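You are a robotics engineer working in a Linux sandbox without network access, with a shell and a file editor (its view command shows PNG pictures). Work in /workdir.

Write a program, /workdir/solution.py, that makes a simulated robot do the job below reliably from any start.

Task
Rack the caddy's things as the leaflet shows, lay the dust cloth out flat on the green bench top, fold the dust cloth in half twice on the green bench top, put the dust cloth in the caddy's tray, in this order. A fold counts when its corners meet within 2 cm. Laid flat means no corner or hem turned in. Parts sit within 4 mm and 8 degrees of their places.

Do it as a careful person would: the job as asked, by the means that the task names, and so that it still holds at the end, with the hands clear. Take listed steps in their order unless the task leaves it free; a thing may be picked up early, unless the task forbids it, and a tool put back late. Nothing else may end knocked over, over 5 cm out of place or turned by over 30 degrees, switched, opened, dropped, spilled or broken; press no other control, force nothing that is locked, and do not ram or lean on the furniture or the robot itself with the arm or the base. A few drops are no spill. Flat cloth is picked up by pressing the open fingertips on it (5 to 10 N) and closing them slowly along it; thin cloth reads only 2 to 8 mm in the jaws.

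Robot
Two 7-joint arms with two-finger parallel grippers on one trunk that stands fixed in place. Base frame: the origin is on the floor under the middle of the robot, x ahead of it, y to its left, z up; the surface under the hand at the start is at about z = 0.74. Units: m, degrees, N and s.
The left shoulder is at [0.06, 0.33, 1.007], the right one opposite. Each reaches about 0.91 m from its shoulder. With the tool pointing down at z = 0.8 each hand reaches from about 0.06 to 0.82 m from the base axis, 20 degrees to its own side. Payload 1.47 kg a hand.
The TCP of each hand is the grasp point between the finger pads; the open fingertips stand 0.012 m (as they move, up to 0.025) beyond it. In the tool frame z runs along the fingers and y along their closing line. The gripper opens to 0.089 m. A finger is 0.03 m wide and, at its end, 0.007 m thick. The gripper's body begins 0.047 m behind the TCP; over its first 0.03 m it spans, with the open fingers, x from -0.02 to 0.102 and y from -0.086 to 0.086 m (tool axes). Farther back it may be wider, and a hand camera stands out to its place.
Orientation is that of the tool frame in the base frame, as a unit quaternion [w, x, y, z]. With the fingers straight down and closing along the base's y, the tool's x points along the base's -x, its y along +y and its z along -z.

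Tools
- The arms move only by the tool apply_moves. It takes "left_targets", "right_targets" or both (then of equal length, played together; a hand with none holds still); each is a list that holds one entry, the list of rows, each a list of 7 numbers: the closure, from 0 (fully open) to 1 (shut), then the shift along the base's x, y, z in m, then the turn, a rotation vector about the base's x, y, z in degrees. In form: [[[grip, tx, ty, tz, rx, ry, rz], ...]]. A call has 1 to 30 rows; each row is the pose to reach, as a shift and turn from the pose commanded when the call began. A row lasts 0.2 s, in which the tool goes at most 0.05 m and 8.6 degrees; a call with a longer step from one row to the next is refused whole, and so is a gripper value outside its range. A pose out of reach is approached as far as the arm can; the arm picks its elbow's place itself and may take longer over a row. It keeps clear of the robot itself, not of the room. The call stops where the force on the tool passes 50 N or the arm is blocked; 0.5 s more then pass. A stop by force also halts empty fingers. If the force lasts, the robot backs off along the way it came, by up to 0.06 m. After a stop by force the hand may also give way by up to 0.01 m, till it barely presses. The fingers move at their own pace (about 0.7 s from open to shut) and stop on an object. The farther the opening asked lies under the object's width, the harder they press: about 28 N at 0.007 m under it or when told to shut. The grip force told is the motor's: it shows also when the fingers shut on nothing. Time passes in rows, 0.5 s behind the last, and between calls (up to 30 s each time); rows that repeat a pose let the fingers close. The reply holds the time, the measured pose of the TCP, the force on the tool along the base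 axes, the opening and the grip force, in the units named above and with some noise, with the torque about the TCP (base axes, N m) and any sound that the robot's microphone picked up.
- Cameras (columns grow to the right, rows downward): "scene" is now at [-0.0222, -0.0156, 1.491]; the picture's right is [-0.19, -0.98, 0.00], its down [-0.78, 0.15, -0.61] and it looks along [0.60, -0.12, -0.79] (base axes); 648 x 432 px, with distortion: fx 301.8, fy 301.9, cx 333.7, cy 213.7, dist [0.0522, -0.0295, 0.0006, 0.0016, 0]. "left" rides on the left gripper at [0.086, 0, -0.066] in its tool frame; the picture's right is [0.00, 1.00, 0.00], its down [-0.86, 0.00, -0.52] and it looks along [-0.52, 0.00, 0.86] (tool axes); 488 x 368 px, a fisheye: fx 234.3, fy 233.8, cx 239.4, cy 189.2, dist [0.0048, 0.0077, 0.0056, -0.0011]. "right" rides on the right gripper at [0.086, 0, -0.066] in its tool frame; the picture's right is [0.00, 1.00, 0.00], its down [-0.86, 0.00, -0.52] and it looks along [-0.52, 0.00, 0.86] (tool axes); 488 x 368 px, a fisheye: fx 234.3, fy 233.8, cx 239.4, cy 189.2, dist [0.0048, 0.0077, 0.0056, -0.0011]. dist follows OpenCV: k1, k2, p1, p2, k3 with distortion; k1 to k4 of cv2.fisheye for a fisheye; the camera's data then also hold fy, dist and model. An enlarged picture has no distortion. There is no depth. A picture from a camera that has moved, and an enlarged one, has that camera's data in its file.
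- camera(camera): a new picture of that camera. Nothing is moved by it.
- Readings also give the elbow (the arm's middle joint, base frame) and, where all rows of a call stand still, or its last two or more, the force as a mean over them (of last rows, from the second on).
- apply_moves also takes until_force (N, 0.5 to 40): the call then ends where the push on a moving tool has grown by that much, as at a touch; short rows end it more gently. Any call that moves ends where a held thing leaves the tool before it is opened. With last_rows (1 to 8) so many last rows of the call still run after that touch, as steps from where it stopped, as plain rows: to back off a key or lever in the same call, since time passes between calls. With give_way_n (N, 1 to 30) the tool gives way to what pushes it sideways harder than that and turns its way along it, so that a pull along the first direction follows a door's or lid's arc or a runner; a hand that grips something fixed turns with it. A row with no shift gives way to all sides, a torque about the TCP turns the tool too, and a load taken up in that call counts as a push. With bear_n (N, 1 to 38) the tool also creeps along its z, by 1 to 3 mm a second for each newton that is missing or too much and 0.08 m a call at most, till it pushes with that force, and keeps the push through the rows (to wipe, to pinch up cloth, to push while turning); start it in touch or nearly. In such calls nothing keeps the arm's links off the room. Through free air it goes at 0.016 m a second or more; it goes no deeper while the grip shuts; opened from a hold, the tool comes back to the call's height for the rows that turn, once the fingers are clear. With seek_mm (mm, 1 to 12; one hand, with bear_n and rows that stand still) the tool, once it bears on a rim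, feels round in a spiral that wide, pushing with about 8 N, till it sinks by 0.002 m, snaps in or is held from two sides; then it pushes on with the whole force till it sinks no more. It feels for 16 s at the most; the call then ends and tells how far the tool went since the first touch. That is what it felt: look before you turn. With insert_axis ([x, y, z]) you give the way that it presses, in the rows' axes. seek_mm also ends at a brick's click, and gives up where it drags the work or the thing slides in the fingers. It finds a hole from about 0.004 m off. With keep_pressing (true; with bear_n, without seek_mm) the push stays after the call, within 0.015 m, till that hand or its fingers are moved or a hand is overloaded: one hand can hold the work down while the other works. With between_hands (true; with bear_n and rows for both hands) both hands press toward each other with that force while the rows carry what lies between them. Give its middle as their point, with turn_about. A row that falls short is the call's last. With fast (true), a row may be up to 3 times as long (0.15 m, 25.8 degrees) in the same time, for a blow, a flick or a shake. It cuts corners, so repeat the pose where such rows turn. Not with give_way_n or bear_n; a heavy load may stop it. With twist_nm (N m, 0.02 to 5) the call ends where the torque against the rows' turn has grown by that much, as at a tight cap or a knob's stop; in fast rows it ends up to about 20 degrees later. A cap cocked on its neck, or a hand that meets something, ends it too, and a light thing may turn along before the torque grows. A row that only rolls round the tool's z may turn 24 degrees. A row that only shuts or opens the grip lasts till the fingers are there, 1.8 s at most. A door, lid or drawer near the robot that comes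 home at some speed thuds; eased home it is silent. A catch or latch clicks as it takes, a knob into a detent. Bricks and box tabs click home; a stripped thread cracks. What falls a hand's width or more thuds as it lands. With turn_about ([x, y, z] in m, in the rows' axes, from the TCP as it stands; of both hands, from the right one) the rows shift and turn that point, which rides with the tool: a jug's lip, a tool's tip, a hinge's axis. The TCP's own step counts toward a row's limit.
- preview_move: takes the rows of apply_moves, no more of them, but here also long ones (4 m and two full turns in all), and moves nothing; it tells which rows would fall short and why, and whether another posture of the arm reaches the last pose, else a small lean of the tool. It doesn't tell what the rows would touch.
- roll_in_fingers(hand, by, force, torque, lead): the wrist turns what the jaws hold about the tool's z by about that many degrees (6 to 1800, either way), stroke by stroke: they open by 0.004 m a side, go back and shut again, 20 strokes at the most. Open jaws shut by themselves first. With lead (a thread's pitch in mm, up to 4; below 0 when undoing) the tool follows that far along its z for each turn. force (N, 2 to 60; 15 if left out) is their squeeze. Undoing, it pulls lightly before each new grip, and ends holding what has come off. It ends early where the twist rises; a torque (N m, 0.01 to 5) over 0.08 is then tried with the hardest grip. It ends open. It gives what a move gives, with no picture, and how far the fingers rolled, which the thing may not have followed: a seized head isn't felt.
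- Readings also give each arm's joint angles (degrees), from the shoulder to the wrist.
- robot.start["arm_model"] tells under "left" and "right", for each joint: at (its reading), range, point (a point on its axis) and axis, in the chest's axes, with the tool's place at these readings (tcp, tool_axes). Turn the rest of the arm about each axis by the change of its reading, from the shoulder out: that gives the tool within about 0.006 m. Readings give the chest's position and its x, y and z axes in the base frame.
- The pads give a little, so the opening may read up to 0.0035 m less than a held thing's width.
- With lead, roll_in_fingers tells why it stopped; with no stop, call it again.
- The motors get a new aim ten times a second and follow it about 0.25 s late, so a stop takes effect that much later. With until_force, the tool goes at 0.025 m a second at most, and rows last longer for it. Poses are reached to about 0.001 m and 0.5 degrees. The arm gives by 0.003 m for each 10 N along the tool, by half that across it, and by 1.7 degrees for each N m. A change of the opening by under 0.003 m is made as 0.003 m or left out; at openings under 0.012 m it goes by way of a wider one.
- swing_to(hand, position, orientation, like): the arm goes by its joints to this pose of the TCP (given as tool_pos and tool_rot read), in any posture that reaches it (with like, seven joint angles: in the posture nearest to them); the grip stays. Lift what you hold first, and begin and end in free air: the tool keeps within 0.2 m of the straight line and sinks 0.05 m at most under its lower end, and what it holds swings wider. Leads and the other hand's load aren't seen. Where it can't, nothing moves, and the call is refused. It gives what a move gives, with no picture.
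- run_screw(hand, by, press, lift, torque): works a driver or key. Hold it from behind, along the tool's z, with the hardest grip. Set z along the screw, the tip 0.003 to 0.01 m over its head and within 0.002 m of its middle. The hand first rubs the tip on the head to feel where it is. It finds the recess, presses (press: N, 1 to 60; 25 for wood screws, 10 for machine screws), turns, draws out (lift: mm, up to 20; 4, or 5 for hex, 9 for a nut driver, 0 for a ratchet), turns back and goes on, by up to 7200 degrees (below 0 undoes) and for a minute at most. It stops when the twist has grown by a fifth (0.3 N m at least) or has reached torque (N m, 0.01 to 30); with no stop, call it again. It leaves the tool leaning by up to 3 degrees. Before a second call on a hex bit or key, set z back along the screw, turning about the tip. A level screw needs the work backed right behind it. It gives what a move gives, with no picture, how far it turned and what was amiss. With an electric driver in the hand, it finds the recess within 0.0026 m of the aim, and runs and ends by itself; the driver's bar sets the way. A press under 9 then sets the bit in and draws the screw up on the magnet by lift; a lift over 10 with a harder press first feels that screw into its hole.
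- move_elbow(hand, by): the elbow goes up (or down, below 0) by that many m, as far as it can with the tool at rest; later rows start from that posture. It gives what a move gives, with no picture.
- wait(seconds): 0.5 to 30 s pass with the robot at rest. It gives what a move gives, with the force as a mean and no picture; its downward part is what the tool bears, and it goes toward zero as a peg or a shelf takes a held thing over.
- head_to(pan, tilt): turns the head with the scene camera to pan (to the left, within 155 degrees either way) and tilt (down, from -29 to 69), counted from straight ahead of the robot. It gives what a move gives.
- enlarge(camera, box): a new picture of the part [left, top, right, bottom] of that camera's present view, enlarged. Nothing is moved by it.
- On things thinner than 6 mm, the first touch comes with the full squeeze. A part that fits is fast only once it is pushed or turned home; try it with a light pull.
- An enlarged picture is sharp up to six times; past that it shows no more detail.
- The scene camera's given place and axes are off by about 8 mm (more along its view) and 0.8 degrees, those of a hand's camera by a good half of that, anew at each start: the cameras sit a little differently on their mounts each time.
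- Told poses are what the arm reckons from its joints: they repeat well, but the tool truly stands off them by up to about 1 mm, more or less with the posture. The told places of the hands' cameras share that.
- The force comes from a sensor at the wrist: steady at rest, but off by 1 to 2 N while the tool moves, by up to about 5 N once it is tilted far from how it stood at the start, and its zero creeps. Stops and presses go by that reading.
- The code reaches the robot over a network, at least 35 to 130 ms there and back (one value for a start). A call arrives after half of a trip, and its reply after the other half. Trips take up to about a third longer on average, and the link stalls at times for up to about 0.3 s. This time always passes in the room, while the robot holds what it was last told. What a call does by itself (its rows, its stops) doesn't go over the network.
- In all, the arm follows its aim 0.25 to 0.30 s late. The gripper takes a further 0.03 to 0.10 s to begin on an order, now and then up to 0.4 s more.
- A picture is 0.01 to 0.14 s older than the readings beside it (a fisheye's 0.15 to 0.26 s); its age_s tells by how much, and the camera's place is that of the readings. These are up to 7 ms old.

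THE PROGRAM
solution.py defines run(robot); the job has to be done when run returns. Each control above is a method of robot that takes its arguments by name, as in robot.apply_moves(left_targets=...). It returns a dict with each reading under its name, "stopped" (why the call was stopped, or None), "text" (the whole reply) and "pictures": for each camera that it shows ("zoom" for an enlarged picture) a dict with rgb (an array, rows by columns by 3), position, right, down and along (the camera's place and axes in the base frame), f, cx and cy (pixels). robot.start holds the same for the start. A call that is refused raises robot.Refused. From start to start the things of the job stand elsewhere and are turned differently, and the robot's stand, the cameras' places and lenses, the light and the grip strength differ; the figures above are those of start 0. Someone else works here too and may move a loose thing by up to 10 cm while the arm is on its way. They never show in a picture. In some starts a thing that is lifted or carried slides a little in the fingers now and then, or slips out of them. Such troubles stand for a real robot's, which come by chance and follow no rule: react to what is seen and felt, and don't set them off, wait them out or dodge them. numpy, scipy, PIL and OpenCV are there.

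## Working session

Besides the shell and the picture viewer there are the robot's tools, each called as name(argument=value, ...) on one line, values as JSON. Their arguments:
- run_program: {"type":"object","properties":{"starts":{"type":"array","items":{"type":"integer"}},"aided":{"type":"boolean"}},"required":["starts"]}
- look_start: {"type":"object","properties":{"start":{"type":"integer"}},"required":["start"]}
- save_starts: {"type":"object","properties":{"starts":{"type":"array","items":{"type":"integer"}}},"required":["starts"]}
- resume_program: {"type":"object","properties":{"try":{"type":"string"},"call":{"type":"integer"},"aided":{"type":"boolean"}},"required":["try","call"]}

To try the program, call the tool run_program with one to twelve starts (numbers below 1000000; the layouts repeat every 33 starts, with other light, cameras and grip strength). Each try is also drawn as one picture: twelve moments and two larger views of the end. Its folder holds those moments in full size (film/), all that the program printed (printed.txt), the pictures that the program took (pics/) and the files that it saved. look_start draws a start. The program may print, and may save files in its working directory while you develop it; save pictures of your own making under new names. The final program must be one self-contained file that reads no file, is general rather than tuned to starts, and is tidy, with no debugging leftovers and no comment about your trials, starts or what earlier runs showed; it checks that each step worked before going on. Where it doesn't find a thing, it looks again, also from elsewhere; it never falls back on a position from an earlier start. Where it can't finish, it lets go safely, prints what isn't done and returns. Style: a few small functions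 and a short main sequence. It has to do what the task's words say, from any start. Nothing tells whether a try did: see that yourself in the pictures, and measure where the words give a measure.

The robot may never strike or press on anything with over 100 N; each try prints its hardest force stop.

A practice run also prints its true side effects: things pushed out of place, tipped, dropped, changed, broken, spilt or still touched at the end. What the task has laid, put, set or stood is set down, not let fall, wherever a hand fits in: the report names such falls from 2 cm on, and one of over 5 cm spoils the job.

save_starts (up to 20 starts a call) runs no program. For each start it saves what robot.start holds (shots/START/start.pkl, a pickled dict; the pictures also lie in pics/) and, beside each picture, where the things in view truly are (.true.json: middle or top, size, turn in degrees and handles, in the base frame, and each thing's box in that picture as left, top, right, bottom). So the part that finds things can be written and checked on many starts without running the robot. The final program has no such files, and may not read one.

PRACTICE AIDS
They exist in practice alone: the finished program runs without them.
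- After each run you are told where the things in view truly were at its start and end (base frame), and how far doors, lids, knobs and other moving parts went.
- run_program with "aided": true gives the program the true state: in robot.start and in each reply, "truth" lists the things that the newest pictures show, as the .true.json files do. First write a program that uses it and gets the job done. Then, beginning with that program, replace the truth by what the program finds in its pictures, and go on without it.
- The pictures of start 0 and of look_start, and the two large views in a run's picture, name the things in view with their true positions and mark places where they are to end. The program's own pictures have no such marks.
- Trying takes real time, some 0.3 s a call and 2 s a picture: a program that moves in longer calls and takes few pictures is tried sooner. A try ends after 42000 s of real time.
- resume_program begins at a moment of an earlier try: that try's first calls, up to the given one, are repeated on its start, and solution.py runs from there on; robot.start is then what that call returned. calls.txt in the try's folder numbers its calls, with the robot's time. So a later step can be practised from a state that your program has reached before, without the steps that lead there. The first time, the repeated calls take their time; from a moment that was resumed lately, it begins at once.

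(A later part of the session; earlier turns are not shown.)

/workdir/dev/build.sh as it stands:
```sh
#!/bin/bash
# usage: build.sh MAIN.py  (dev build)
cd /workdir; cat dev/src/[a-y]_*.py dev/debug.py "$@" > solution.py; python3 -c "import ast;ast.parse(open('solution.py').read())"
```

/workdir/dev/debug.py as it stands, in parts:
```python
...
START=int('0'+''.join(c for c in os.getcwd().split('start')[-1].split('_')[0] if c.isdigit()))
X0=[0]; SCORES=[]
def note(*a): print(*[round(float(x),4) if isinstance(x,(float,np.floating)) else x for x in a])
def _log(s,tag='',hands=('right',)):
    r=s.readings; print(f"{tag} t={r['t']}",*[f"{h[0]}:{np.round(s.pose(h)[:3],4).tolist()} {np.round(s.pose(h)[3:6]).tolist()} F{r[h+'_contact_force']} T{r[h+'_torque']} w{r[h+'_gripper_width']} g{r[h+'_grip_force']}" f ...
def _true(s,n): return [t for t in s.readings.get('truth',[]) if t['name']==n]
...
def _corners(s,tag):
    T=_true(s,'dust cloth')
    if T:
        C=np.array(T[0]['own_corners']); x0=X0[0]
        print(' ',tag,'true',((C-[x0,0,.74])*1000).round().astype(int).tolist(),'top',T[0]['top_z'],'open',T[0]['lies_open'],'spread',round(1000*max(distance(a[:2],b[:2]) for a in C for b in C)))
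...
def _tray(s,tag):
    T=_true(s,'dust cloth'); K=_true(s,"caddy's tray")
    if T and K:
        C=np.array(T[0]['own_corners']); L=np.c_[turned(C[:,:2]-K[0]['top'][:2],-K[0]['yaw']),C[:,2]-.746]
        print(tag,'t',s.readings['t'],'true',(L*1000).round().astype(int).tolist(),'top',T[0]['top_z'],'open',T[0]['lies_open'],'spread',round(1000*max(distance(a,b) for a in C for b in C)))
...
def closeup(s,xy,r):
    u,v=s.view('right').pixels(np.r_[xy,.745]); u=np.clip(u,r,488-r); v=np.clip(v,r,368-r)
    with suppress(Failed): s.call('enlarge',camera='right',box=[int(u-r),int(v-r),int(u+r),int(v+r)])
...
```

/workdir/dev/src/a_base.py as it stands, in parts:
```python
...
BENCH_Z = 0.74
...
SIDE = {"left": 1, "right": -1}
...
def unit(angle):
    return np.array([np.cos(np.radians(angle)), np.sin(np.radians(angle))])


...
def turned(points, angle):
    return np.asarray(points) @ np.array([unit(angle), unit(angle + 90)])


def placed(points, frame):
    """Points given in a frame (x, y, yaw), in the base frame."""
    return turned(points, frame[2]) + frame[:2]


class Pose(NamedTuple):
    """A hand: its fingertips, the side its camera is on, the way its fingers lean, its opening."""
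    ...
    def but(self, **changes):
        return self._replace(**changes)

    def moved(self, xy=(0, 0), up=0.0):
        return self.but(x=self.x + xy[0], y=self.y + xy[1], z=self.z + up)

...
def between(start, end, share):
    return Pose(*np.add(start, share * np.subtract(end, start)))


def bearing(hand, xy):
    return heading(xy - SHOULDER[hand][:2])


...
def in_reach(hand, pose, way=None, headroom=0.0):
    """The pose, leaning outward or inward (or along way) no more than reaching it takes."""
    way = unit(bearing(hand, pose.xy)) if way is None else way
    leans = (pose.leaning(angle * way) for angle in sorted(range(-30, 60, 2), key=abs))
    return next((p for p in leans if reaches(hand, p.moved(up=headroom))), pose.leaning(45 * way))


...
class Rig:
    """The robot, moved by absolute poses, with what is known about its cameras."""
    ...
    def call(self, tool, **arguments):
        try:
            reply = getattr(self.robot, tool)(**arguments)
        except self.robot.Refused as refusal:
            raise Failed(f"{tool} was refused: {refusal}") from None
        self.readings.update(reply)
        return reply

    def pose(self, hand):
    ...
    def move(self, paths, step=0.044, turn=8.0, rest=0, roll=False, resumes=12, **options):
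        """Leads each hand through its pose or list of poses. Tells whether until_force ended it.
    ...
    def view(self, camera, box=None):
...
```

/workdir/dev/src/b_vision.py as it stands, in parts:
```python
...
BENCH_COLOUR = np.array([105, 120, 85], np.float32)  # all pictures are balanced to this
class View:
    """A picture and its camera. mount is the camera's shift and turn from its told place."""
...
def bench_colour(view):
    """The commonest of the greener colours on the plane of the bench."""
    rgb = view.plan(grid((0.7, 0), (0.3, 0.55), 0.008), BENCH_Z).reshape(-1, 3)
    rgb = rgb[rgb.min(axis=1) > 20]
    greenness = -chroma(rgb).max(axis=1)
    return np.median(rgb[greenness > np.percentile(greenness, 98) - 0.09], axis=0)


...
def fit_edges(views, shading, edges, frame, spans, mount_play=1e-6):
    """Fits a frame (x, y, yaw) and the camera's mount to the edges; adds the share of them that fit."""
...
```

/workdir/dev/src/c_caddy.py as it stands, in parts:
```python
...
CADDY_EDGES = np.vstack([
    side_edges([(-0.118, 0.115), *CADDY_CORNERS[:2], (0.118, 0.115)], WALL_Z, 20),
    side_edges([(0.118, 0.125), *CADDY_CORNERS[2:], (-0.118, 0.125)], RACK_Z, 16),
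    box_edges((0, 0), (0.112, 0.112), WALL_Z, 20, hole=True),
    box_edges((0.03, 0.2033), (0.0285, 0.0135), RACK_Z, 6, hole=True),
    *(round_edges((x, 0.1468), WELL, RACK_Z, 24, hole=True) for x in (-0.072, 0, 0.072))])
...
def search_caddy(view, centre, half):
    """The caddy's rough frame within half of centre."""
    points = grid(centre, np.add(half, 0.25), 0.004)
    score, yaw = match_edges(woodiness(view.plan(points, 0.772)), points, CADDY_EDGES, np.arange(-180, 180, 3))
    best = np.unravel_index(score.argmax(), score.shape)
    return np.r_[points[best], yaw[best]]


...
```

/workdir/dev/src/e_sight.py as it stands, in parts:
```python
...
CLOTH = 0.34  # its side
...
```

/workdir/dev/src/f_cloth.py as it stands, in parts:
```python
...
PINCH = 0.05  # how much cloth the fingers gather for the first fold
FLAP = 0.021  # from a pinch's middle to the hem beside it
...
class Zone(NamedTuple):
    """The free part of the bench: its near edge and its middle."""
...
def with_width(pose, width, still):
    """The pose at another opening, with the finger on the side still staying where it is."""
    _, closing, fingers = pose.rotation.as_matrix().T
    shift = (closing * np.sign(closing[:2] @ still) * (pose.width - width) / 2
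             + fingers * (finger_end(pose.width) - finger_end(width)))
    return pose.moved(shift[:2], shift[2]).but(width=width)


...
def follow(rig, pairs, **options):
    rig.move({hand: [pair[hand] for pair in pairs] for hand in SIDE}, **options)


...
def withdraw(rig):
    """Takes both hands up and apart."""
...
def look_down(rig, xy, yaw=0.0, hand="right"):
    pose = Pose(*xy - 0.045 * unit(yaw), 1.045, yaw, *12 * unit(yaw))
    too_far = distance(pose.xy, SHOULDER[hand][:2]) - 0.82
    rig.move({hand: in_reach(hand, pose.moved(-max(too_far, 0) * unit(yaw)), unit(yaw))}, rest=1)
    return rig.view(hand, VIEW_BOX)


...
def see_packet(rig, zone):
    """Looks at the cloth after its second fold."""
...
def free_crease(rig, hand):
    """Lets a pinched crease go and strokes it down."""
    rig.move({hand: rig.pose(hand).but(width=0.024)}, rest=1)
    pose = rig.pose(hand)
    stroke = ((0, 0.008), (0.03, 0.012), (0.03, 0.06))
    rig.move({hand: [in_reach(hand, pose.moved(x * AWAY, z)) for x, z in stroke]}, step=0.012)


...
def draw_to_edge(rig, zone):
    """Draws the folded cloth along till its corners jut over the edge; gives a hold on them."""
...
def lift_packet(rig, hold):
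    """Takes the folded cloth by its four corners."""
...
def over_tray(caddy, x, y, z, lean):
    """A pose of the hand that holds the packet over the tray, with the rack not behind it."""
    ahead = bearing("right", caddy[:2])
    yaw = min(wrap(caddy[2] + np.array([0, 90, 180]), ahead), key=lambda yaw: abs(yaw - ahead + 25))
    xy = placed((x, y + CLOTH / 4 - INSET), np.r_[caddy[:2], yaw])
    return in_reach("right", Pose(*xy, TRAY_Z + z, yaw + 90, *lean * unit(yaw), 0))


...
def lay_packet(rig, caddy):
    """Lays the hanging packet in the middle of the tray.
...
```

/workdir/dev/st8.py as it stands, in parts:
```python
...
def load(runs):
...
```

```bash
cd /workdir; for s in 990 999 1008 996 1002; do echo "$s: $(tac runs/038_start$s/calls.txt | awk '{print $1":"substr($4,1,1)}' | head -75 | tac | paste -sd' ')"; done; head -3 runs/038_start990/calls.txt; ls runs/013* runs/022* -d
```

```text
990: 182:a 183:a 184:a 185:s 186:s 187:a 188:a 189:e 190:a 191:a 192:a 193:a 194:a 195:a 196:a 197:a 198:a 199:a 200:a 201:a 202:a 203:e 204:s 205:a 206:a 207:a 208:a 209:a 210:a 211:a 212:a 213:a 214:a 215:s 216:s 217:a 218:a 219:e 220:a 221:c 222:a 223:e 224:a 225:a 226:a 227:a 228:a 229:a 230:e 231:s 232:a 233:a 234:a 235:a 236:a 237:c 238:a 239:a 240:a 241:a 242:a 243:a 244:e 245:a 246:c 247:a 248:a 249:a 250:a 251:a 252:a 253:a 254:c 255:s 256:s
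999: 193:a 194:a 195:a 196:s 197:s 198:a 199:a 200:e 201:a 202:a 203:a 204:a 205:a 206:a 207:a 208:a 209:a 210:a 211:a 212:a 213:a 214:e 215:s 216:a 217:a 218:a 219:a 220:a 221:a 222:a 223:a 224:a 225:a 226:s 227:s 228:a 229:a 230:e 231:a 232:c 233:a 234:e 235:a 236:a 237:a 238:a 239:a 240:a 241:e 242:s 243:a 244:a 245:a 246:a 247:a 248:c 249:a 250:a 251:a 252:a 253:a 254:a 255:e 256:a 257:c 258:a 259:a 260:a 261:a 262:a 263:a 264:a 265:c 266:s 267:s
1008: 194:a 195:a 196:a 197:s 198:s 199:a 200:a 201:e 202:a 203:a 204:a 205:a 206:a 207:a 208:a 209:a 210:a 211:a 212:a 213:a 214:a 215:e 216:s 217:a 218:a 219:a 220:a 221:a 222:a 223:a 224:a 225:a 226:a 227:s 228:s 229:a 230:a 231:e 232:a 233:c 234:a 235:e 236:a 237:a 238:a 239:a 240:a 241:a 242:e 243:s 244:a 245:a 246:a 247:a 248:a 249:c 250:a 251:a 252:a 253:a 254:a 255:a 256:e 257:a 258:c 259:a 260:a 261:a 262:a 263:a 264:a 265:a 266:c 267:s 268:s
996: 180:a 181:a 182:s 183:s 184:a 185:a 186:e 187:a 188:a 189:a 190:a 191:a 192:a 193:a 194:a 195:a 196:a 197:a 198:a 199:a 200:e 201:s 202:a 203:a 204:a 205:a 206:a 207:a 208:a 209:a 210:a 211:a 212:s 213:s 214:a 215:a 216:e 217:a 218:c 219:a 220:e 221:a 222:a 223:a 224:a 225:a 226:a 227:e 228:s 229:a 230:a 231:a 232:a 233:a 234:c 235:a 236:a 237:a 238:a 239:a 240:a 241:e 242:a 243:c 244:a 245:a 246:a 247:a 248:a 249:a 250:a 251:a 252:c 253:s 254:s
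1002: 171:a 172:a 173:a 174:s 175:s 176:a 177:a 178:e 179:a 180:a 181:a 182:a 183:a 184:a 185:a 186:a 187:a 188:a 189:a 190:a 191:a 192:e 193:s 194:a 195:a 196:a 197:a 198:a 199:a 200:a 201:a 202:a 203:a 204:s 205:s 206:a 207:a 208:e 209:a 210:c 211:a 212:e 213:a 214:a 215:a 216:a 217:a 218:a 219:e 220:s 221:a 222:a 223:a 224:a 225:a 226:c 227:a 228:a 229:a 230:a 231:a 232:a 233:e 234:a 235:c 236:a 237:a 238:a 239:a 240:a 241:a 242:a 243:c 244:s 245:s
1 3.7 s swing_to
2 5.0 s head_to
3 8.9 s swing_to
runs/013_start21
runs/022_start14
```

```bash
cd /workdir; cat dev/src/b_vision.py dev/src/c_caddy.py; cat dev/fake.py | head -50
```

```text
# ------------------------------------------------------------------- vision

BENCH_COLOUR = np.array([105, 120, 85], np.float32)  # all pictures are balanced to this


class View:
    """A picture and its camera. mount is the camera's shift and turn from its told place."""

    def __init__(self, picture, mount):
        self.picture, self.mount = picture, mount
        self.rgb = picture["rgb"].astype(np.float32) + 1
        self.axes = np.array([picture["right"], picture["down"], picture["along"]])
        self.position = np.array(picture["position"])

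    def pixels(self, points, mount=None):
        mount = self.mount if mount is None else mount
        local = ((points - self.position) @ self.axes.T - mount[:3]) @ Rotation.from_rotvec(mount[3:]).as_matrix()
        flat = local[..., :2] / np.maximum(local[..., 2:], 1e-3)
        radius = np.linalg.norm(flat, axis=-1, keepdims=True) + 1e-9
        model, k = self.picture.get("model"), self.picture.get("dist")
        if model == "fisheye":
            angle = np.arctan(radius)
            flat = flat * angle / radius * np.polyval([*k[::-1], 1], angle ** 2)
        elif model == "radial":
            square, skew = np.minimum(radius ** 2, 2.5), np.array([k[3], k[2]])
            flat = flat * (np.polyval([k[4], k[1], k[0], 1], square) + 2 * (flat @ skew)[..., None]) + square * skew
        focus = [self.picture["f"], self.picture.get("fy", self.picture["f"])]
        return flat * focus + [self.picture["cx"], self.picture["cy"]]

    def plan(self, points, z):
        """The colours at these points of a level plane; black outside the picture."""
        pixels = self.pixels(np.dstack([points, np.full(points.shape[:2], z)]))
        return cv2.remap(self.rgb, pixels.astype(np.float32), None, cv2.INTER_LINEAR)


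def grid(centre, half, cell):
    """Points of a level rectangle: x along the columns, y along the rows."""
    x, y = (np.arange(-h, h, cell) for h in np.broadcast_to(half, 2))
    return np.dstack(np.meshgrid(x, y)) + centre


def chroma(rgb):
    rgb = np.log(np.maximum(rgb, 1.0))
    return rgb[..., ::2] - rgb[..., 1:2]


def likeness(rgb, colour, spread):
    return np.exp(-0.5 * (distance(chroma(rgb), chroma(np.array(colour, float))) / spread) ** 2)


def bench_colour(view):
    """The commonest of the greener colours on the plane of the bench."""
    rgb = view.plan(grid((0.7, 0), (0.3, 0.55), 0.008), BENCH_Z).reshape(-1, 3)
    rgb = rgb[rgb.min(axis=1) > 20]
    greenness = -chroma(rgb).max(axis=1)
    return np.median(rgb[greenness > np.percentile(greenness, 98) - 0.09], axis=0)


def side_edges(corners, z, count):
    """Edge samples (x, y, z, inward x, inward y) along a face that lies left of these corners."""
    samples = []
    for a, b in zip(corners, corners[1:]):
        inward = unit(heading(np.subtract(b, a)) + 90)
        samples += [(*point, z, *inward) for point in np.linspace(a, b, count + 2)[1:-1]]
    return np.array(samples)


def box_edges(centre, half, z, count, hole=False):
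    corners = centre + np.multiply(half, [(-1, -1), (1, -1), (1, 1), (-1, 1), (-1, -1)])
    return side_edges(corners[::-1] if hole else corners, z, count)


def round_edges(centre, radius, z, count, hole=False):
    outward = unit(np.arange(count) * 360 / count).T
    return np.c_[centre + radius * outward, np.full(count, z), outward if hole else -outward]


def edges_at(edges, frame):
    return np.c_[placed(edges[:, :2], frame), edges[:, 2], turned(edges[:, 3:], frame[2])]


def match_edges(shade, points, edges, yaws):
    """For each point of a plan: how well a bright face with these edges fits there, and at what yaw."""
    cell = points[0, 1, 0] - points[0, 0, 0]
    slope = np.dstack(np.gradient(cv2.GaussianBlur(shade.astype(np.float32), (0, 0), 1.0))[::-1])
    slope /= np.linalg.norm(slope, axis=2, keepdims=True) + 4
    half = int(distance(edges[:, :2], 0).max() / cell) + 2
    scores = []
    for yaw in yaws:
        samples = edges_at(edges, (0, 0, yaw))
        kernel = np.zeros((2 * half + 1, 2 * half + 1, 2), np.float32)
        np.add.at(kernel, tuple(np.round(samples[:, 1::-1].T / cell).astype(int) + half), samples[:, 3:])
        scores.append(sum(cv2.filter2D(slope[..., i], -1, kernel[..., i], borderType=cv2.BORDER_CONSTANT)
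                          for i in range(2)) / len(edges))
    return np.max(scores, axis=0), np.array(yaws)[np.argmax(scores, axis=0)]


def trace_edges(view, shade, edges, mount, span):
    """Seeks the edges within span pixels: which are found, where, their normals, how many are in view."""
    points, inward = edges[:, :3], np.c_[edges[:, 3:], np.zeros(len(edges))]
    pixels = view.pixels(points, mount)
    along = view.pixels(points + 1e-3 * np.cross(inward, [0, 0, 1]), mount) - pixels
    along /= np.linalg.norm(along, axis=1, keepdims=True) + 1e-9
    across = along[:, ::-1] * [1, -1]
    offsets = np.arange(-span, span + 0.1, 0.5)
    lines = [pixels[:, None] + offsets[:, None] * across[:, None] + s * along[:, None] for s in (-1.5, 0, 1.5)]
    values = map_coordinates(shade, np.array(lines).T[::-1], order=1, cval=-1e4).mean(axis=2).T
    slope = np.gradient(values, 0.5, axis=1)
    peak = slope.argmax(axis=1).clip(1, len(offsets) - 2)
    before, top, after = (slope[np.arange(len(peak)), peak + d] for d in (-1, 0, 1))
    side_hidden = ((view.position - points) * inward).sum(axis=1) > -0.015
    in_view = side_hidden & (values.min(axis=1) > -300)
    found = in_view & (top > 4) & (top >= before) & (top >= after)
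    offset = offsets[peak] + 0.25 * (before - after) / np.minimum(before - 2 * top + after, -1e-6)
    return found, (pixels + offset[:, None] * across)[found], across[found], in_view.sum()


def fit_edges(views, shading, edges, frame, spans, mount_play=1e-6):
    """Fits a frame (x, y, yaw) and the camera's mount to the edges; adds the share of them that fit."""
    shades = [cv2.GaussianBlur(shading(view.rgb).astype(np.float32), (0, 0), 0.7) for view in views]
    guess = state = np.r_[frame, views[0].mount]
    play = np.r_[0.02, 0.02, 10, np.repeat([mount_play, 2 * mount_play], 3)]
    for span in spans:
        traces = [trace_edges(view, shade, edges_at(edges, state), state[3:], span)
                  for view, shade in zip(views, shades)]

        def misses(trial):
            points = edges_at(edges, trial)[:, :3]
            return np.concatenate([((view.pixels(points[found], trial[3:]) - pixels) * normals).sum(axis=1)
                                   for view, (found, pixels, normals, _) in zip(views, traces)])

        slopes = np.array([(misses(state + change) - misses(state)) / 0.01 for change in 0.01 * np.diag(play)]).T
        for tolerance in (span / 2, span / 4, span / 8, span / 8):
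            miss = misses(state)
            weighted = slopes.T / (1 + (miss / tolerance) ** 2)
            gradient = weighted @ miss + (state - guess) / play
            state = state - play * np.linalg.solve(weighted @ slopes + np.eye(9), gradient)
    return state[:3], state[3:], np.sum(abs(misses(state)) < 0.8) / max(sum(t[3] for t in traces), len(edges) / 3)


# ------------------------------------------------- the caddy and its things
# The caddy's frame has its origin in the middle of the tray and y toward the rack.

TRAY_Z, RACK_Z, WALL_Z, PIN_Z = 0.746, 0.766, 0.776, 0.811
WELL = 0.022  # its radius
CADDY_MIDDLE = np.array([0, 0.057])
CADDY_CORNERS = np.array([(-0.118, -0.118), (0.118, -0.118), (0.118, 0.232), (-0.118, 0.232)])
CADDY_EDGES = np.vstack([
    side_edges([(-0.118, 0.115), *CADDY_CORNERS[:2], (0.118, 0.115)], WALL_Z, 20),
    side_edges([(0.118, 0.125), *CADDY_CORNERS[2:], (-0.118, 0.125)], RACK_Z, 16),
    box_edges((0, 0), (0.112, 0.112), WALL_Z, 20, hole=True),
    box_edges((0.03, 0.2033), (0.0285, 0.0135), RACK_Z, 6, hole=True),
    *(round_edges((x, 0.1468), WELL, RACK_Z, 24, hole=True) for x in (-0.072, 0, 0.072))])
CADDY_WALLS = box_edges((0, 0), (0.115, 0.115), WALL_Z, 21)
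CADDY_COLUMNS = np.array([(-0.036, 0.2033, 0.012, PIN_Z), (-0.09, 0.2033, 0.004, PIN_Z), (0.09, 0.2033, 0.004, PIN_Z),
                          *((x, y, 0.003, WALL_Z) for x, y in CADDY_WALLS[:, :2]),  # x, y, radius, top
                          *((x, 0.174, 0.062, RACK_Z) for x in (-0.06, 0, 0.06))])


@dataclass(eq=False)
class Thing:
    name: str
    colour: tuple      # of its top
    edges: np.ndarray  # of its top
    width: float
    height: float
    squeeze: float     # how far under its width the jaws are asked to close
    place: tuple       # in the caddy's frame
    seat: float        # the height of its foot when racked
    entry: float       # the height at which its foot meets the rack
    round: bool = True

    @property
    def radius(self):
        return self.width / 2 if self.round else 0.029

    @property
    def turns(self):
        """The turns of the hand at which it can be held."""
        return range(0, 360, 5 if self.round else 180)

    def shading(self, rgb):
        return likeness(rgb, self.colour, 0.22) * rgb.sum(axis=-1) * (80 / sum(self.colour))


TAPE = np.vstack([round_edges((0, 0), 0.0234, 0, 36), round_edges((0, 0), 0.0146, 0, 18, hole=True)])
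SLEEVE = np.vstack([round_edges((0, 0), 0.0177, 0, 36), round_edges((0, 0), 0.008, 0, 18, hole=True)])
POT, SPONGE = round_edges((0, 0), 0.0204, 0, 36), box_edges((0, 0), (0.024, 0.009), 0, 12)
THINGS = [  # in the leaflet's order
    Thing("yellow tape", (175, 149, 49), TAPE, 0.048, 0.024, 0.005, (-0.036, 0.2033), RACK_Z, PIN_Z),
    Thing("purple tape", (105, 77, 103), TAPE, 0.048, 0.024, 0.005, (-0.036, 0.2033), RACK_Z + 0.024, PIN_Z),
    Thing("sponge", (176, 148, 47), SPONGE, 0.024, 0.075, 0.011, (0.03, 0.2033), TRAY_Z, RACK_Z, round=False),
    Thing("sleeve", (158, 151, 116), SLEEVE, 0.035, 0.1, 0.014, (0.09, 0.2033), RACK_Z, PIN_Z),
    Thing("sleeve", (158, 151, 116), SLEEVE, 0.035, 0.1, 0.014, (-0.09, 0.2033), RACK_Z, PIN_Z),
    Thing("blue pot", (91, 101, 129), POT, 0.042, 0.056, 0.005, (-0.072, 0.1468), TRAY_Z, RACK_Z),
    Thing("green pot", (83, 119, 63), POT, 0.042, 0.056, 0.005, (0, 0.1468), TRAY_Z, RACK_Z),
    Thing("red pot", (155, 70, 56), POT, 0.042, 0.056, 0.005, (0.072, 0.1468), TRAY_Z, RACK_Z)]


def woodiness(rgb):
    return rgb @ np.array([1, -0.5, -0.3], np.float32)


def search_caddy(view, centre, half):
    """The caddy's rough frame within half of centre."""
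    points = grid(centre, np.add(half, 0.25), 0.004)
    score, yaw = match_edges(woodiness(view.plan(points, 0.772)), points, CADDY_EDGES, np.arange(-180, 180, 3))
    best = np.unravel_index(score.argmax(), score.shape)
    return np.r_[points[best], yaw[best]]


def fit_caddy(view, guess):
    """The caddy's frame in this view, or None."""
    frame, _, share = fit_edges([view], woodiness, CADDY_EDGES, guess, (6, 3, 2))
    if share < 0.5:
        frame, _, share = fit_edges([view], woodiness, CADDY_EDGES, search_caddy(view, guess[:2], 0.12), (8, 6, 3, 2))
    return frame if share > 0.4 else None


def find_top(view, thing, z, centre, half, avoid=(), least=0.35):
    """The thing's top (x, y, yaw, z) within half of centre, or None unless this share of its edges shows."""
    points = grid(centre, half + 0.035, 0.0015)
    edges = thing.edges + [0, 0, z, 0, 0]
    score, yaw = match_edges(thing.shading(view.plan(points, z)), points, edges, range(0, 1 if thing.round else 180, 4))
    score[abs(points - centre).max(axis=2) > half] = 0
    for spot in avoid:
        score[distance(points, spot[:2]) < 0.033] = 0
    best = np.unravel_index(score.argmax(), score.shape)
    frame, _, share = fit_edges([view], thing.shading, edges, np.r_[points[best], yaw[best]], (4, 3, 2))
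    return np.r_[frame, z] if score[best] > 0.45 and share > least else None


class Survey:
    """The caddy's frame, its racked things and where the loose ones stand, from one view.

    What was racked before counts as racked unless it is seen elsewhere.
    """

    def __init__(self, view, frame, racked_before):
        self.frame, self.loose = frame, {}
        self.racked = [thing for thing in THINGS if self._seated(view, thing)]
        if THINGS[1] in self.racked:  # the purple tape hides the yellow one that bears it
            self.racked = list(dict.fromkeys([THINGS[0], *self.racked]))
        for thing in sorted(THINGS, key=racked_before.__contains__):
            if thing not in self.racked:
                self._seek(view, thing, [placed(t.place, frame) for t in (thing, *self.racked, *racked_before)])
        self.seen = len(self.racked) + len(self.loose)
        self.racked += [thing for thing in racked_before if thing not in (*self.racked, *self.loose)]

    def _seated(self, view, thing):
        place = placed(thing.place, self.frame)
        top = find_top(view, thing, thing.seat + thing.height, place, 0.006, least=0.55)
        return top is not None and distance(top[:2], place) < 0.005

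    def _seek(self, view, thing, taken):
        """Looks for the thing in the tray and, if it is too wide for the wells, on the rack."""
        middle = placed(CADDY_MIDDLE, self.frame)
        for floor in (TRAY_Z, RACK_Z):
            spot = find_top(view, thing, floor + thing.height, middle, 0.2, [*taken, *self.loose.values()])
            if spot is not None:
                on_rack = thing.radius > WELL and turned(spot[:2] - self.frame[:2], -self.frame[2])[1] > 0.112
                if on_rack == (floor == RACK_Z):
                    self.loose[thing] = spot
                    return

    def follow(self, frame):
        """Takes note that the caddy, with all in it, now stands at this frame."""
        turn = frame[2] - self.frame[2]
        self.loose = {thing: np.r_[frame[:2] + turned(spot[:2] - self.frame[:2], turn), spot[2] + turn, spot[3]]
                      for thing, spot in self.loose.items()}
        self.frame = frame

    def obstacles(self, apart_from=(0, 0), by=0.015):
        """Upright columns (x, y, radius, top) that the hand has to miss."""
        columns = np.array([
            *np.c_[placed(CADDY_COLUMNS[:, :2], self.frame), CADDY_COLUMNS[:, 2:]],
            *((*placed(t.place, self.frame), t.radius, t.seat + t.height) for t in self.racked),
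            *((*spot[:2], t.radius, spot[3]) for t, spot in self.loose.items())])
        return columns[distance(columns[:, :2], apart_from) > by]


def overview(frame, yaw):
    return in_reach("right", Pose(*placed((0, 0.04), frame) - 0.016 * unit(yaw), 0.95, yaw))


def find_caddy(rig):
    """The caddy's rough frame, from the head."""
    rig.park("right")
    frame = search_caddy(rig.view("scene"), (0.62, -0.3), (0.25, 0.5))
    rig.swing("right", overview(frame, bearing("right", frame[:2])))
    return frame


def calibrate(rig, guess):
    """Finds how the right camera sits on its mount, from three sides; gives the caddy's frame."""
    views = []
    for turn in (0, -80, 80):
        rig.move({"right": overview(guess, bearing("right", guess[:2]) + turn)}, rest=1)
        views.append(rig.view("right"))
    guess = search_caddy(views[0], guess[:2], 0.12)
    frame, mount, share = fit_edges(views, woodiness, CADDY_EDGES, guess, (10, 6, 4, 3, 2), 0.004)
    if share < 0.5:
        raise Failed("the caddy was not found")
    rig.mounts["right"] = mount
    return frame


def survey_caddy(rig, guess, racked=()):
    """Looks at the caddy from one side after another, till all its things are accounted for."""
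    surveys = []
    for turn in (0, 180, 90, 270):
        yaw = wrap(guess[2], bearing("right", guess[:2]), 180) + turn
        yaw = bearing("right", guess[:2]) + np.clip(wrap(yaw - bearing("right", guess[:2])), -150, 150)
        rig.move({"right": overview(guess, yaw)}, rest=1)
        view = rig.view("right")
        frame = fit_caddy(view, guess)
        guess = find_caddy(rig) if frame is None else frame
        if frame is not None:
            surveys.append(Survey(view, frame, racked))
            racked = surveys[-1].racked
            if surveys[-1].seen == len(THINGS):
                break
    if not surveys:
        raise Failed("the caddy was not found")
    return max(surveys, key=lambda survey: (len(survey.racked) + len(survey.loose), survey.seen))
"""Kinematic stand-in for the robot: checks calls for form, step limits and reach; no physics."""
import sys,os,pickle,json,numpy as np
sys.path.insert(0,'/workdir/dev')
from scipy.spatial.transform import Rotation as Rot
import kin,cam
class Fake:
    class Refused(Exception):pass
    def __init__(s,i):
        s.start=pickle.load(open(f'/workdir/shots/{i%33}/start.pkl','rb'));s.r={k:v for k,v in s.start.items()};s.start['truth']=s.r['truth']=list(cam.truth(i).values());s.A=kin.arms(i%33);s.calls=0;s.bad=0
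    def pose(s,h):
        w,x,y,z=s.r[h+'_tool_rot'];return np.array(s.r[h+'_tool_pos']),Rot.from_quat([x,y,z,w])
    def set(s,h,p,R,q0=None):
        q,e=s.A[h].ik(p,R.as_matrix(),s.r[h+'_joint angles'] if q0 is None else q0)
        if e>0.002: s.bad+=1;print('UNREACHABLE call',s.calls,h,p.round(3),round(e,3),q.round()) if s.bad<2 else 0
        x,y,z,w=R.as_quat();s.r[h+'_tool_pos']=p.tolist();s.r[h+'_tool_rot']=[w,x,y,z];s.r[h+'_joint angles']=q.tolist()
    def clear(s):
        P=[]
        for h in s.A:
            t,R,pts,_=s.A[h].fk(np.array(s.r[h+'_joint angles']));c=[pts[3],pts[5],pts[6],t-0.06*R[:,2]]
            P.append(np.concatenate([np.linspace(a,b,8) for a,b in zip(c,c[1:])]))
        d=np.linalg.norm(P[0][:,None]-P[1],axis=2).min()
        if d<0.13: print('ARMS CLOSE call',s.calls,round(d,3),[f.name for f in __import__('traceback').extract_stack() if f.name not in('wrapped','mv','move','_play','call','apply_moves','clear')][-3:])
    def apply_moves(s,**k):
        s.r["stopped"]=None
        s.calls+=1
        for h in s.A:
            if h+'_targets' in k:
                rows=np.array(k[h+'_targets'][0]);assert 1<=len(rows)<=30 and np.isfinite(rows).all();p,R=s.pose(h);a=np.zeros(7)
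                for r in rows:
                    assert np.linalg.norm(r[1:4]-a[1:4])<=0.05 and np.degrees((Rot.from_rotvec(r[4:],degrees=True)*Rot.from_rotvec(a[4:],degrees=True).inv()).magnitude())<=8.6,(a,r);a=r
                    s.set(h,p+r[1:4],Rot.from_rotvec(r[4:],degrees=True)*R)
        s.clear();s.r['t']+=0.2*len(rows)+0.6;return dict(s.r)
    def swing_to(s,hand,position,orientation,like=None):
        s.calls+=1;w,x,y,z=orientation;s.set(hand,np.array(position),Rot.from_quat([x,y,z,w]),like);s.clear();s.r['t']+=3;return dict(s.r)
    def enlarge(s,**k): s.calls+=1;return dict(s.r,pictures={'zoom':s.start['pictures']['scene']})
    def __getattr__(s,n): return lambda **k: dict(s.r)
if __name__=='__main__':
    for i in map(int,sys.argv[1:]):
        os.makedirs(f'/tmp/f/start{i}',exist_ok=True);os.chdir(f'/tmp/f/start{i}');ns={};exec(open('/workdir/solution.py').read(),ns);f=Fake(i)
        if 'look' in ns:
            old=ns['look']
            def look(g,c,tag,r=0):
                old(g,c,tag);c=np.array(c);g.c=c
                return np.array([[c[0]+a,c[1]+b,0.74] for a,b in((.165,.17),(-.165,.17),(-.165,-.17),(.165,-.17))])
            ns['outline']=lambda g,z:g.c[:2]+np.array([[np.cos(t),np.sin(t)] for t in np.linspace(0,6.28,200)]).clip(-.6,.6)*.15
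            ns['look']=look;ns['Rig'].cloth=lambda *a:np.zeros((4,3));ns['spreadof']=lambda C:5;f.r['right_gripper_width']=0.004
        ns['held']=lambda *a:True;ns['touch']=lambda *a:None;next(t for t in f.r['truth'] if t['name']=='dust cloth')['lies_open']=1;ns['Rig'].log=lambda *a:None;ns['run'](f);print(i,'t',round(f.r['t']),'calls',f.calls)
```

```bash
cd /workdir; cat > dev/rp.py <<'E'
"""helpers to re-run the vision on a run's saved pictures"""
import glob,json,numpy as np
from PIL import Image
exec(''.join(open(f).read() for f in sorted(glob.glob('/workdir/dev/src/[a-y]_*.py'))))
def pic(p):
    d=json.load(open(p[:-3]+'json')); d['rgb']=np.array(Image.open(p).convert('RGB')); return d
def mount_of(run):
    P=sorted(glob.glob(f'/workdir/runs/{run}/pics/*_right.png'))[1:4]
    S=sorted(glob.glob(f'/workdir/runs/{run}/pics/*_scene.png'))[1]
    sv=View(pic(S),np.zeros(6)); sv.rgb*=BENCH_COLOUR/bench_colour(sv)
    guess=search_caddy(sv,(0.62,-0.3),(0.25,0.5))
    V=[View(pic(p),np.zeros(6)) for p in P]; g=BENCH_COLOUR/bench_colour(V[0])
    for v in V: v.rgb*=g
    guess=search_caddy(V[0],guess[:2],0.12)
    f,m,sh=fit_edges(V,woodiness,CADDY_EDGES,guess,(10,6,4,3,2),0.004)
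    return m,g,sh
E
cat > dev/l.py <<'E'
from rp import *
print({s:(lambda r:(r[0].round(5).tolist(),r[1].round(3).astype(float).round(3).tolist()))(mount_of(f'038_start{s}')) for s in (990,999,1008,996,1002)})
E
dev/py l.py; cat runs/038_start990/pics/237_zoom.json; ls runs/013_start21 runs/022_start14; head -c 600 runs/013_start21/calls.txt
```

```text
{990: ([0.00339, -0.0034, 0.00676, -0.00243, -0.00671, -0.00529], [0.89, 0.967, 0.959]), 999: ([0.00036, 0.00104, 0.00045, 0.00307, 0.00268, 0.00084], [0.704, 0.798, 0.749]), 1008: ([-0.00191, 0.00107, -0.00774, -0.00339, -0.00643, -0.00332], [0.788, 0.882, 0.874]), 996: ([0.00081, 0.00242, 0.00183, 0.00132, 0.00313, 0.00153], [0.965, 1.073, 1.083]), 1002: ([0.0049, -0.00093, -0.00815, 0.00569, 0.00199, -7e-05], [0.993, 1.0, 0.907])}
{"position": [0.4618, -0.0142, 1.1523], "right": [0.0035, -1.0, 0.0018], "down": [-0.9435, -0.0027, 0.3313], "along": [-0.3313, -0.0028, -0.9435], "f": 211.3, "cx": 242.5, "cy": 290.7, "age_s": 0.232}runs/013_start21:
calls.txt
film
film.png
log.txt
pics
printed.txt
solution.py

runs/022_start14:
calls.txt
film
film.png
log.txt
pics
printed.txt
solution.py
1 3.7 s swing_to
2 6.8 s swing_to
3 7.9 s head_to
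4 8.0 s camera
5 11.8 s swing_to
6 14.1 s swing_to
7 15.5 s apply_moves
8 18.0 s apply_moves
9 19.4 s apply_moves
10 26.0 s apply_moves
11 28.0 s apply_moves
12 29.7 s apply_moves
13 32.7 s apply_moves
14 35.7 s apply_moves
15 38.9 s apply_moves
16 44.1 s apply_moves
17 45.1 s apply_moves
18 46.1 s apply_moves
19 49.7 s apply_moves
20 49.8 s enlarge
21 53.6 s apply_moves
22 54.9 s apply_moves
23 56.5 s apply_moves
24 57.5 s apply_moves
25 58.6 s apply_moves
26 60.0 s apply_moves
27 63.2 s apply_moves
28 64.4 s apply_moves
29 66.8 s apply_moves
```

```bash
cd /workdir; cat > dev/res.py <<'E'

MOUNTS={990: ([0.00339, -0.0034, 0.00676, -0.00243, -0.00671, -0.00529], [0.89, 0.967, 0.959]), 999: ([0.00036, 0.00104, 0.00045, 0.00307, 0.00268, 0.00084], [0.704, 0.798, 0.749]), 1008: ([-0.00191, 0.00107, -0.00774, -0.00339, -0.00643, -0.00332], [0.788, 0.882, 0.874]), 996: ([0.00081, 0.00242, 0.00183, 0.00132, 0.00313, 0.00153], [0.965, 1.073, 1.083]), 1002: ([0.0049, -0.00093, -0.00815, 0.00569, 0.00199, -7e-05], [0.993, 1.0, 0.907])}
def look(rig,tag):
    rig.call('enlarge',camera='scene',box=[200,160,448,330]); _corners(rig,'K '+tag)
def resumed(robot):
    rig=Rig(robot); rig.widths=dict.fromkeys(SIDE,0)
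    if START in MOUNTS: rig.mounts['right']=np.array(MOUNTS[START][0]); rig.gains['right']=np.array(MOUNTS[START][1],np.float32)
    rig.call('camera',camera='scene'); X0[0]=_true(rig,'green bench top')[0]['top'][0]-.32
    T=_true(rig,"caddy's tray"); rig.caddy=np.r_[T[0]['top'][:2],T[0]['yaw']] if T else None
    _corners(rig,'K begin'); _log(rig,'begin',SIDE)
    return rig
def strip_of(rig):
    near=rig.pose('left'); hang=(CLOTH-PINCH)/2; edge=near.x+0.004
    off=placed((0,FLAP-CLOTH/2),np.r_[placed((-hang-0.003,0),(0,0,-7)),-7])[1]
    zone=Zone(edge,near.y-off); note('zone',*zone,'true',X0[0])
    return zone,np.r_[placed((-hang-0.003,0),(zone.edge+hang-0.007,zone.y,-7)),-7]
E
cat > dev/m_r1.py <<'E'
def fold_again(rig, zone, strip):
    way = strip[2]
    near, far = rig.pose("left"), rig.pose("right").but(lean_x=0, lean_y=0)
    def mirrored(pose, spring):
        return (*placed(turned(pose.xy - strip[:2], -way) * (1, -1) + spring, strip), BENCH_Z)
    near_goal = Pose(*mirrored(near, (0.005, 0.0015)), 270 + 2 * way, *min(near.lean_x, 38) * unit(2 * way), 0)
    far_goal = Pose(*mirrored(far, (0, -0.005)), far.yaw - 180, width=0)
    def pair(share, z, turn):
        left, right = (between(a, b, share).but(z=BENCH_Z + z, yaw=between(a, b, turn).yaw)
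                       for a, b in ((near, near_goal), (far, far_goal)))
        slack = np.sin(np.pi * turn)
        right = right.moved(-0.012 * slack * unit(way), -0.015 * slack * (share > 0.2))
        return {"left": left, "right": in_reach("right", right)}
    rise = ((0.02, 0.025, 0.08), (0.1, 0.065, 0.3), (0.25, 0.11, 0.45), (0.5, 0.13, 0.5))
    fall = ((0.6, 0.125, 0.7), (0.75, 0.103, 0.9), (0.9, 0.06, 1), (0.97, 0.03, 1), (1, 0.016, 1))
    for keys in (rise, fall):
        follow(rig, [pair(*key) for key in keys], step=0.02, roll=True); look(rig,f's{keys[-1][0]}'); _log(rig,'',SIDE)
    free_crease(rig, "right"); look(rig,'crease'); rig.view('left')
    opened = with_width(rig.pose('left'), 0.03, -unit(way))
    rig.move({'left': opened}, rest=1); look(rig,'opened'); rig.view('left')
    rig.move({'left': [opened.moved(x * -unit(way), z) for x, z in ((0.015, 0), (0.03, 0.02), (0.035, 0.06))]}, step=0.01); look(rig,'free')
def run(robot):
    rig=resumed(robot); zone,strip=strip_of(rig)
    fold_again(rig,zone,strip); withdraw(rig); p=see_packet(rig,zone); closeup(rig,p.centre,70)
    hold=draw_to_edge(rig,zone); lift_packet(rig,hold); look(rig,'lifted')
    rig.move({"right": over_tray(rig.caddy, 0.05, -0.06, 0.345, 15)}, step=0.025, rest=1)
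    lay_packet(rig,rig.caddy); look_down(rig,rig.caddy[:2],bearing('right',rig.caddy[:2])); _tray(rig,'INTRAY'); closeup(rig,rig.caddy[:2],80)
_cc=check_cloth_held
def check_cloth_held(rig,hands):
    who=sys._getframe(1).f_code.co_name
    if who=='lay_packet': rig.view('right'); _tray(rig,'K laid'); _log(rig)
    if who=='grip_hem': look(rig,'grip2')
    _cc(rig,hands)
E
dev/build.sh dev/res.py dev/m_r1.py
```

```text
(no output)
```

resume_program(try="038_start990", call=207, aided=true)

```text
start 990: the program ran to its end; ended at 503 s after 49 calls; force stops 0; side effects: none; picture: runs/039_start990/film.png
truly, at the start (base frame, m): blue tester pot middle [0.452, -0.427, 0.774], turned -7.0 degrees; green tester pot middle [0.47, -0.282, 0.774], turned -7.0 degrees; red tester pot middle [0.615, -0.3, 0.774], turned -7.0 degrees; roller sleeve middle [0.606, -0.373, 0.796], turned -97.0 degrees; roller sleeve middle [0.597, -0.445, 0.796], turned -97.0 degrees; yellow edging tape middle [0.539, -0.324, 0.758], turned -97.0 degrees; purple edging tape middle [0.529, -0.403, 0.758], turned -97.0 degrees; sanding sponge middle [0.461, -0.355, 0.783], turned 173.0 degrees; dust cloth middle [0.606, 0.198, 0.757], its own corners [[0.7, 0.323, 0.745], [0.493, 0.284, 0.745], [0.498, 0.08, 0.755], [0.723, 0.114, 0.745]], 43% lying open; green bench top top [0.721, -0.12, 0.74], turned -90.0 degrees; caddy's tray top [0.534, -0.364, 0.746], turned -97.0 degrees; paint caddy middle [0.59, -0.371, 0.775], turned -97.0 degrees; cloth tray middle [0.606, 0.196, 0.748], turned -81.0 degrees
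truly, at the end (base frame, m): blue tester pot middle [0.687, -0.431, 0.774], turned 78.0 degrees; green tester pot middle [0.68, -0.503, 0.774], turned 80.0 degrees; red tester pot middle [0.671, -0.575, 0.774], turned 73.0 degrees; roller sleeve middle [0.724, -0.599, 0.816], turned -95.0 degrees; roller sleeve middle [0.745, -0.421, 0.816], turned -91.0 degrees; yellow edging tape middle [0.74, -0.474, 0.778], turned -121.0 degrees; purple edging tape middle [0.739, -0.474, 0.802], turned -99.0 degrees; sanding sponge middle [0.733, -0.539, 0.783], turned -97.0 degrees; dust cloth middle [0.533, -0.469, 0.756], its own corners [[0.458, -0.395, 0.747], [0.458, -0.401, 0.749], [0.462, -0.393, 0.753], [0.479, -0.387, 0.753]], 24% lying open; green bench top top [0.721, -0.12, 0.74], turned -90.0 degrees; caddy's tray top [0.533, -0.486, 0.746], turned -97.0 degrees; paint caddy middle [0.589, -0.493, 0.775], turned -97.0 degrees; cloth tray middle [0.606, 0.196, 0.748], turned -81.0 degrees
```

```bash
cd /workdir; ls -d runs/039*; cat runs/039*/log.txt | cut -c1-260
```

```text
runs/039_start990
VARIANT 0
  K begin true [[13, 51, 1], [11, 45, 2], [-22, -286, 26], [-12, -288, 15]] top 0.768 open 0.5 spread 340
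begin t=420.9 l:[0.3993, -0.2652, 0.7464] [90.0, 48.0, 0.0] F[1.3, 0.8, 3.3] T[-0.01, -0.39, -0.15] w0.0028 g28.1 r:[0.5201, -0.2791, 0.7527] [83.0, 0.0, 0.0] F[-0.1, -0.2, 0.5] T[0.0, 0.04, 0.02] w0.0024 g27.8 
zone 0.4033 -0.1353 true 0.401
  K s0.5 true [[13, 51, 1], [11, 45, 2], [9, -119, 159], [25, -121, 153]] top 0.899 open 0.3 spread 172
 t=424.7 l:[0.4175, -0.1194, 0.8663] [-187.0, 42.0, -5.0] F[2.8, 0.8, -1.7] T[-0.12, -0.29, -0.11] w0.0028 g27.4 r:[0.5245, -0.1359, 0.8542] [-7.0, -0.0, -0.0] F[-2.7, 0.8, -0.1] T[-0.07, 0.11, 0.03] w0.0024 g27.9 
  K s1 true [[13, 53, 1], [11, 47, 2], [25, 45, 39], [37, 52, 28]] top 0.779 open 0.25 spread 26
 t=429.2 l:[0.44, 0.0257, 0.7563] [-104.0, 37.0, -9.0] F[0.2, 0.4, -0.3] T[-0.14, -0.17, -0.09] w0.0028 g28.3 r:[0.5567, 0.0045, 0.7565] [-96.0, 0.0, -0.0] F[0.0, -0.2, -0.2] T[0.01, 0.01, 0.02] w0.0024 g27.8 
  K crease true [[13, 53, 1], [11, 47, 2], [25, 45, 39], [37, 52, 28]] top 0.779 open 0.25 spread 26
  K opened true [[13, 53, 1], [11, 47, 2], [29, 46, 39], [43, 54, 29]] top 0.779 open 0.26 spread 33
  K free true [[13, 53, 1], [11, 47, 3], [14, 50, 13], [32, 57, 12]] top 0.771 open 0.26 spread 23
seen t 447.3 c [ 84. -30.] size [163. 161.] yaw -8.6 area 0.226 dent 179
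   true [[13, 53, 1], [11, 47, 3], [14, 50, 13], [32, 57, 12]] top 0.771 open 0.26 spread 23
seen t 449.0 c [ 84. -30.] size [163. 160.] yaw -8.6 area 0.226 dent 180
   true [[13, 53, 1], [11, 47, 3], [14, 50, 13], [32, 57, 12]] top 0.771 open 0.26 spread 23
seen t 462.7 c [ 57. -26.] size [166. 161.] yaw -3.5 area 0.227 dent 179
   true [[-22, 49, -1], [-23, 43, 2], [-21, 47, 6], [-3, 57, 10]] top 0.771 open 0.25 spread 24
PUSHED
  K grip2 true [[-16, 49, 21], [-18, 42, 24], [-15, 51, 25], [-2, 59, 16]] top 0.771 open 0.24 spread 23
hem t=474.1 r:[0.4039, 0.0195, 0.7481] [90.0, 52.0, 0.0] F[2.2, -0.8, 8.8] T[-0.08, -0.41, -0.01] w0.0056 g27.6 
  K lifted true [[52, -12, 375], [54, -19, 379], [56, -10, 378], [60, -3, 363]] top 1.119 open 0.11 spread 17
K laid t 492.9 true [[-80, -56, 34], [-73, -54, 38], [-82, -52, 36], [-89, -49, 22]] top 0.784 open 0.22 spread 23
 t=492.9 r:[0.4896, -0.43, 0.7583] [83.0, 12.0, -2.0] F[0.1, 0.2, 1.6] T[-0.05, -0.04, 0.01] w0.0052 g28.4 
INTRAY t 502.1 true [[-81, -86, 1], [-75, -85, 3], [-84, -82, 7], [-92, -66, 7]] top 0.783 open 0.24 spread 26
```

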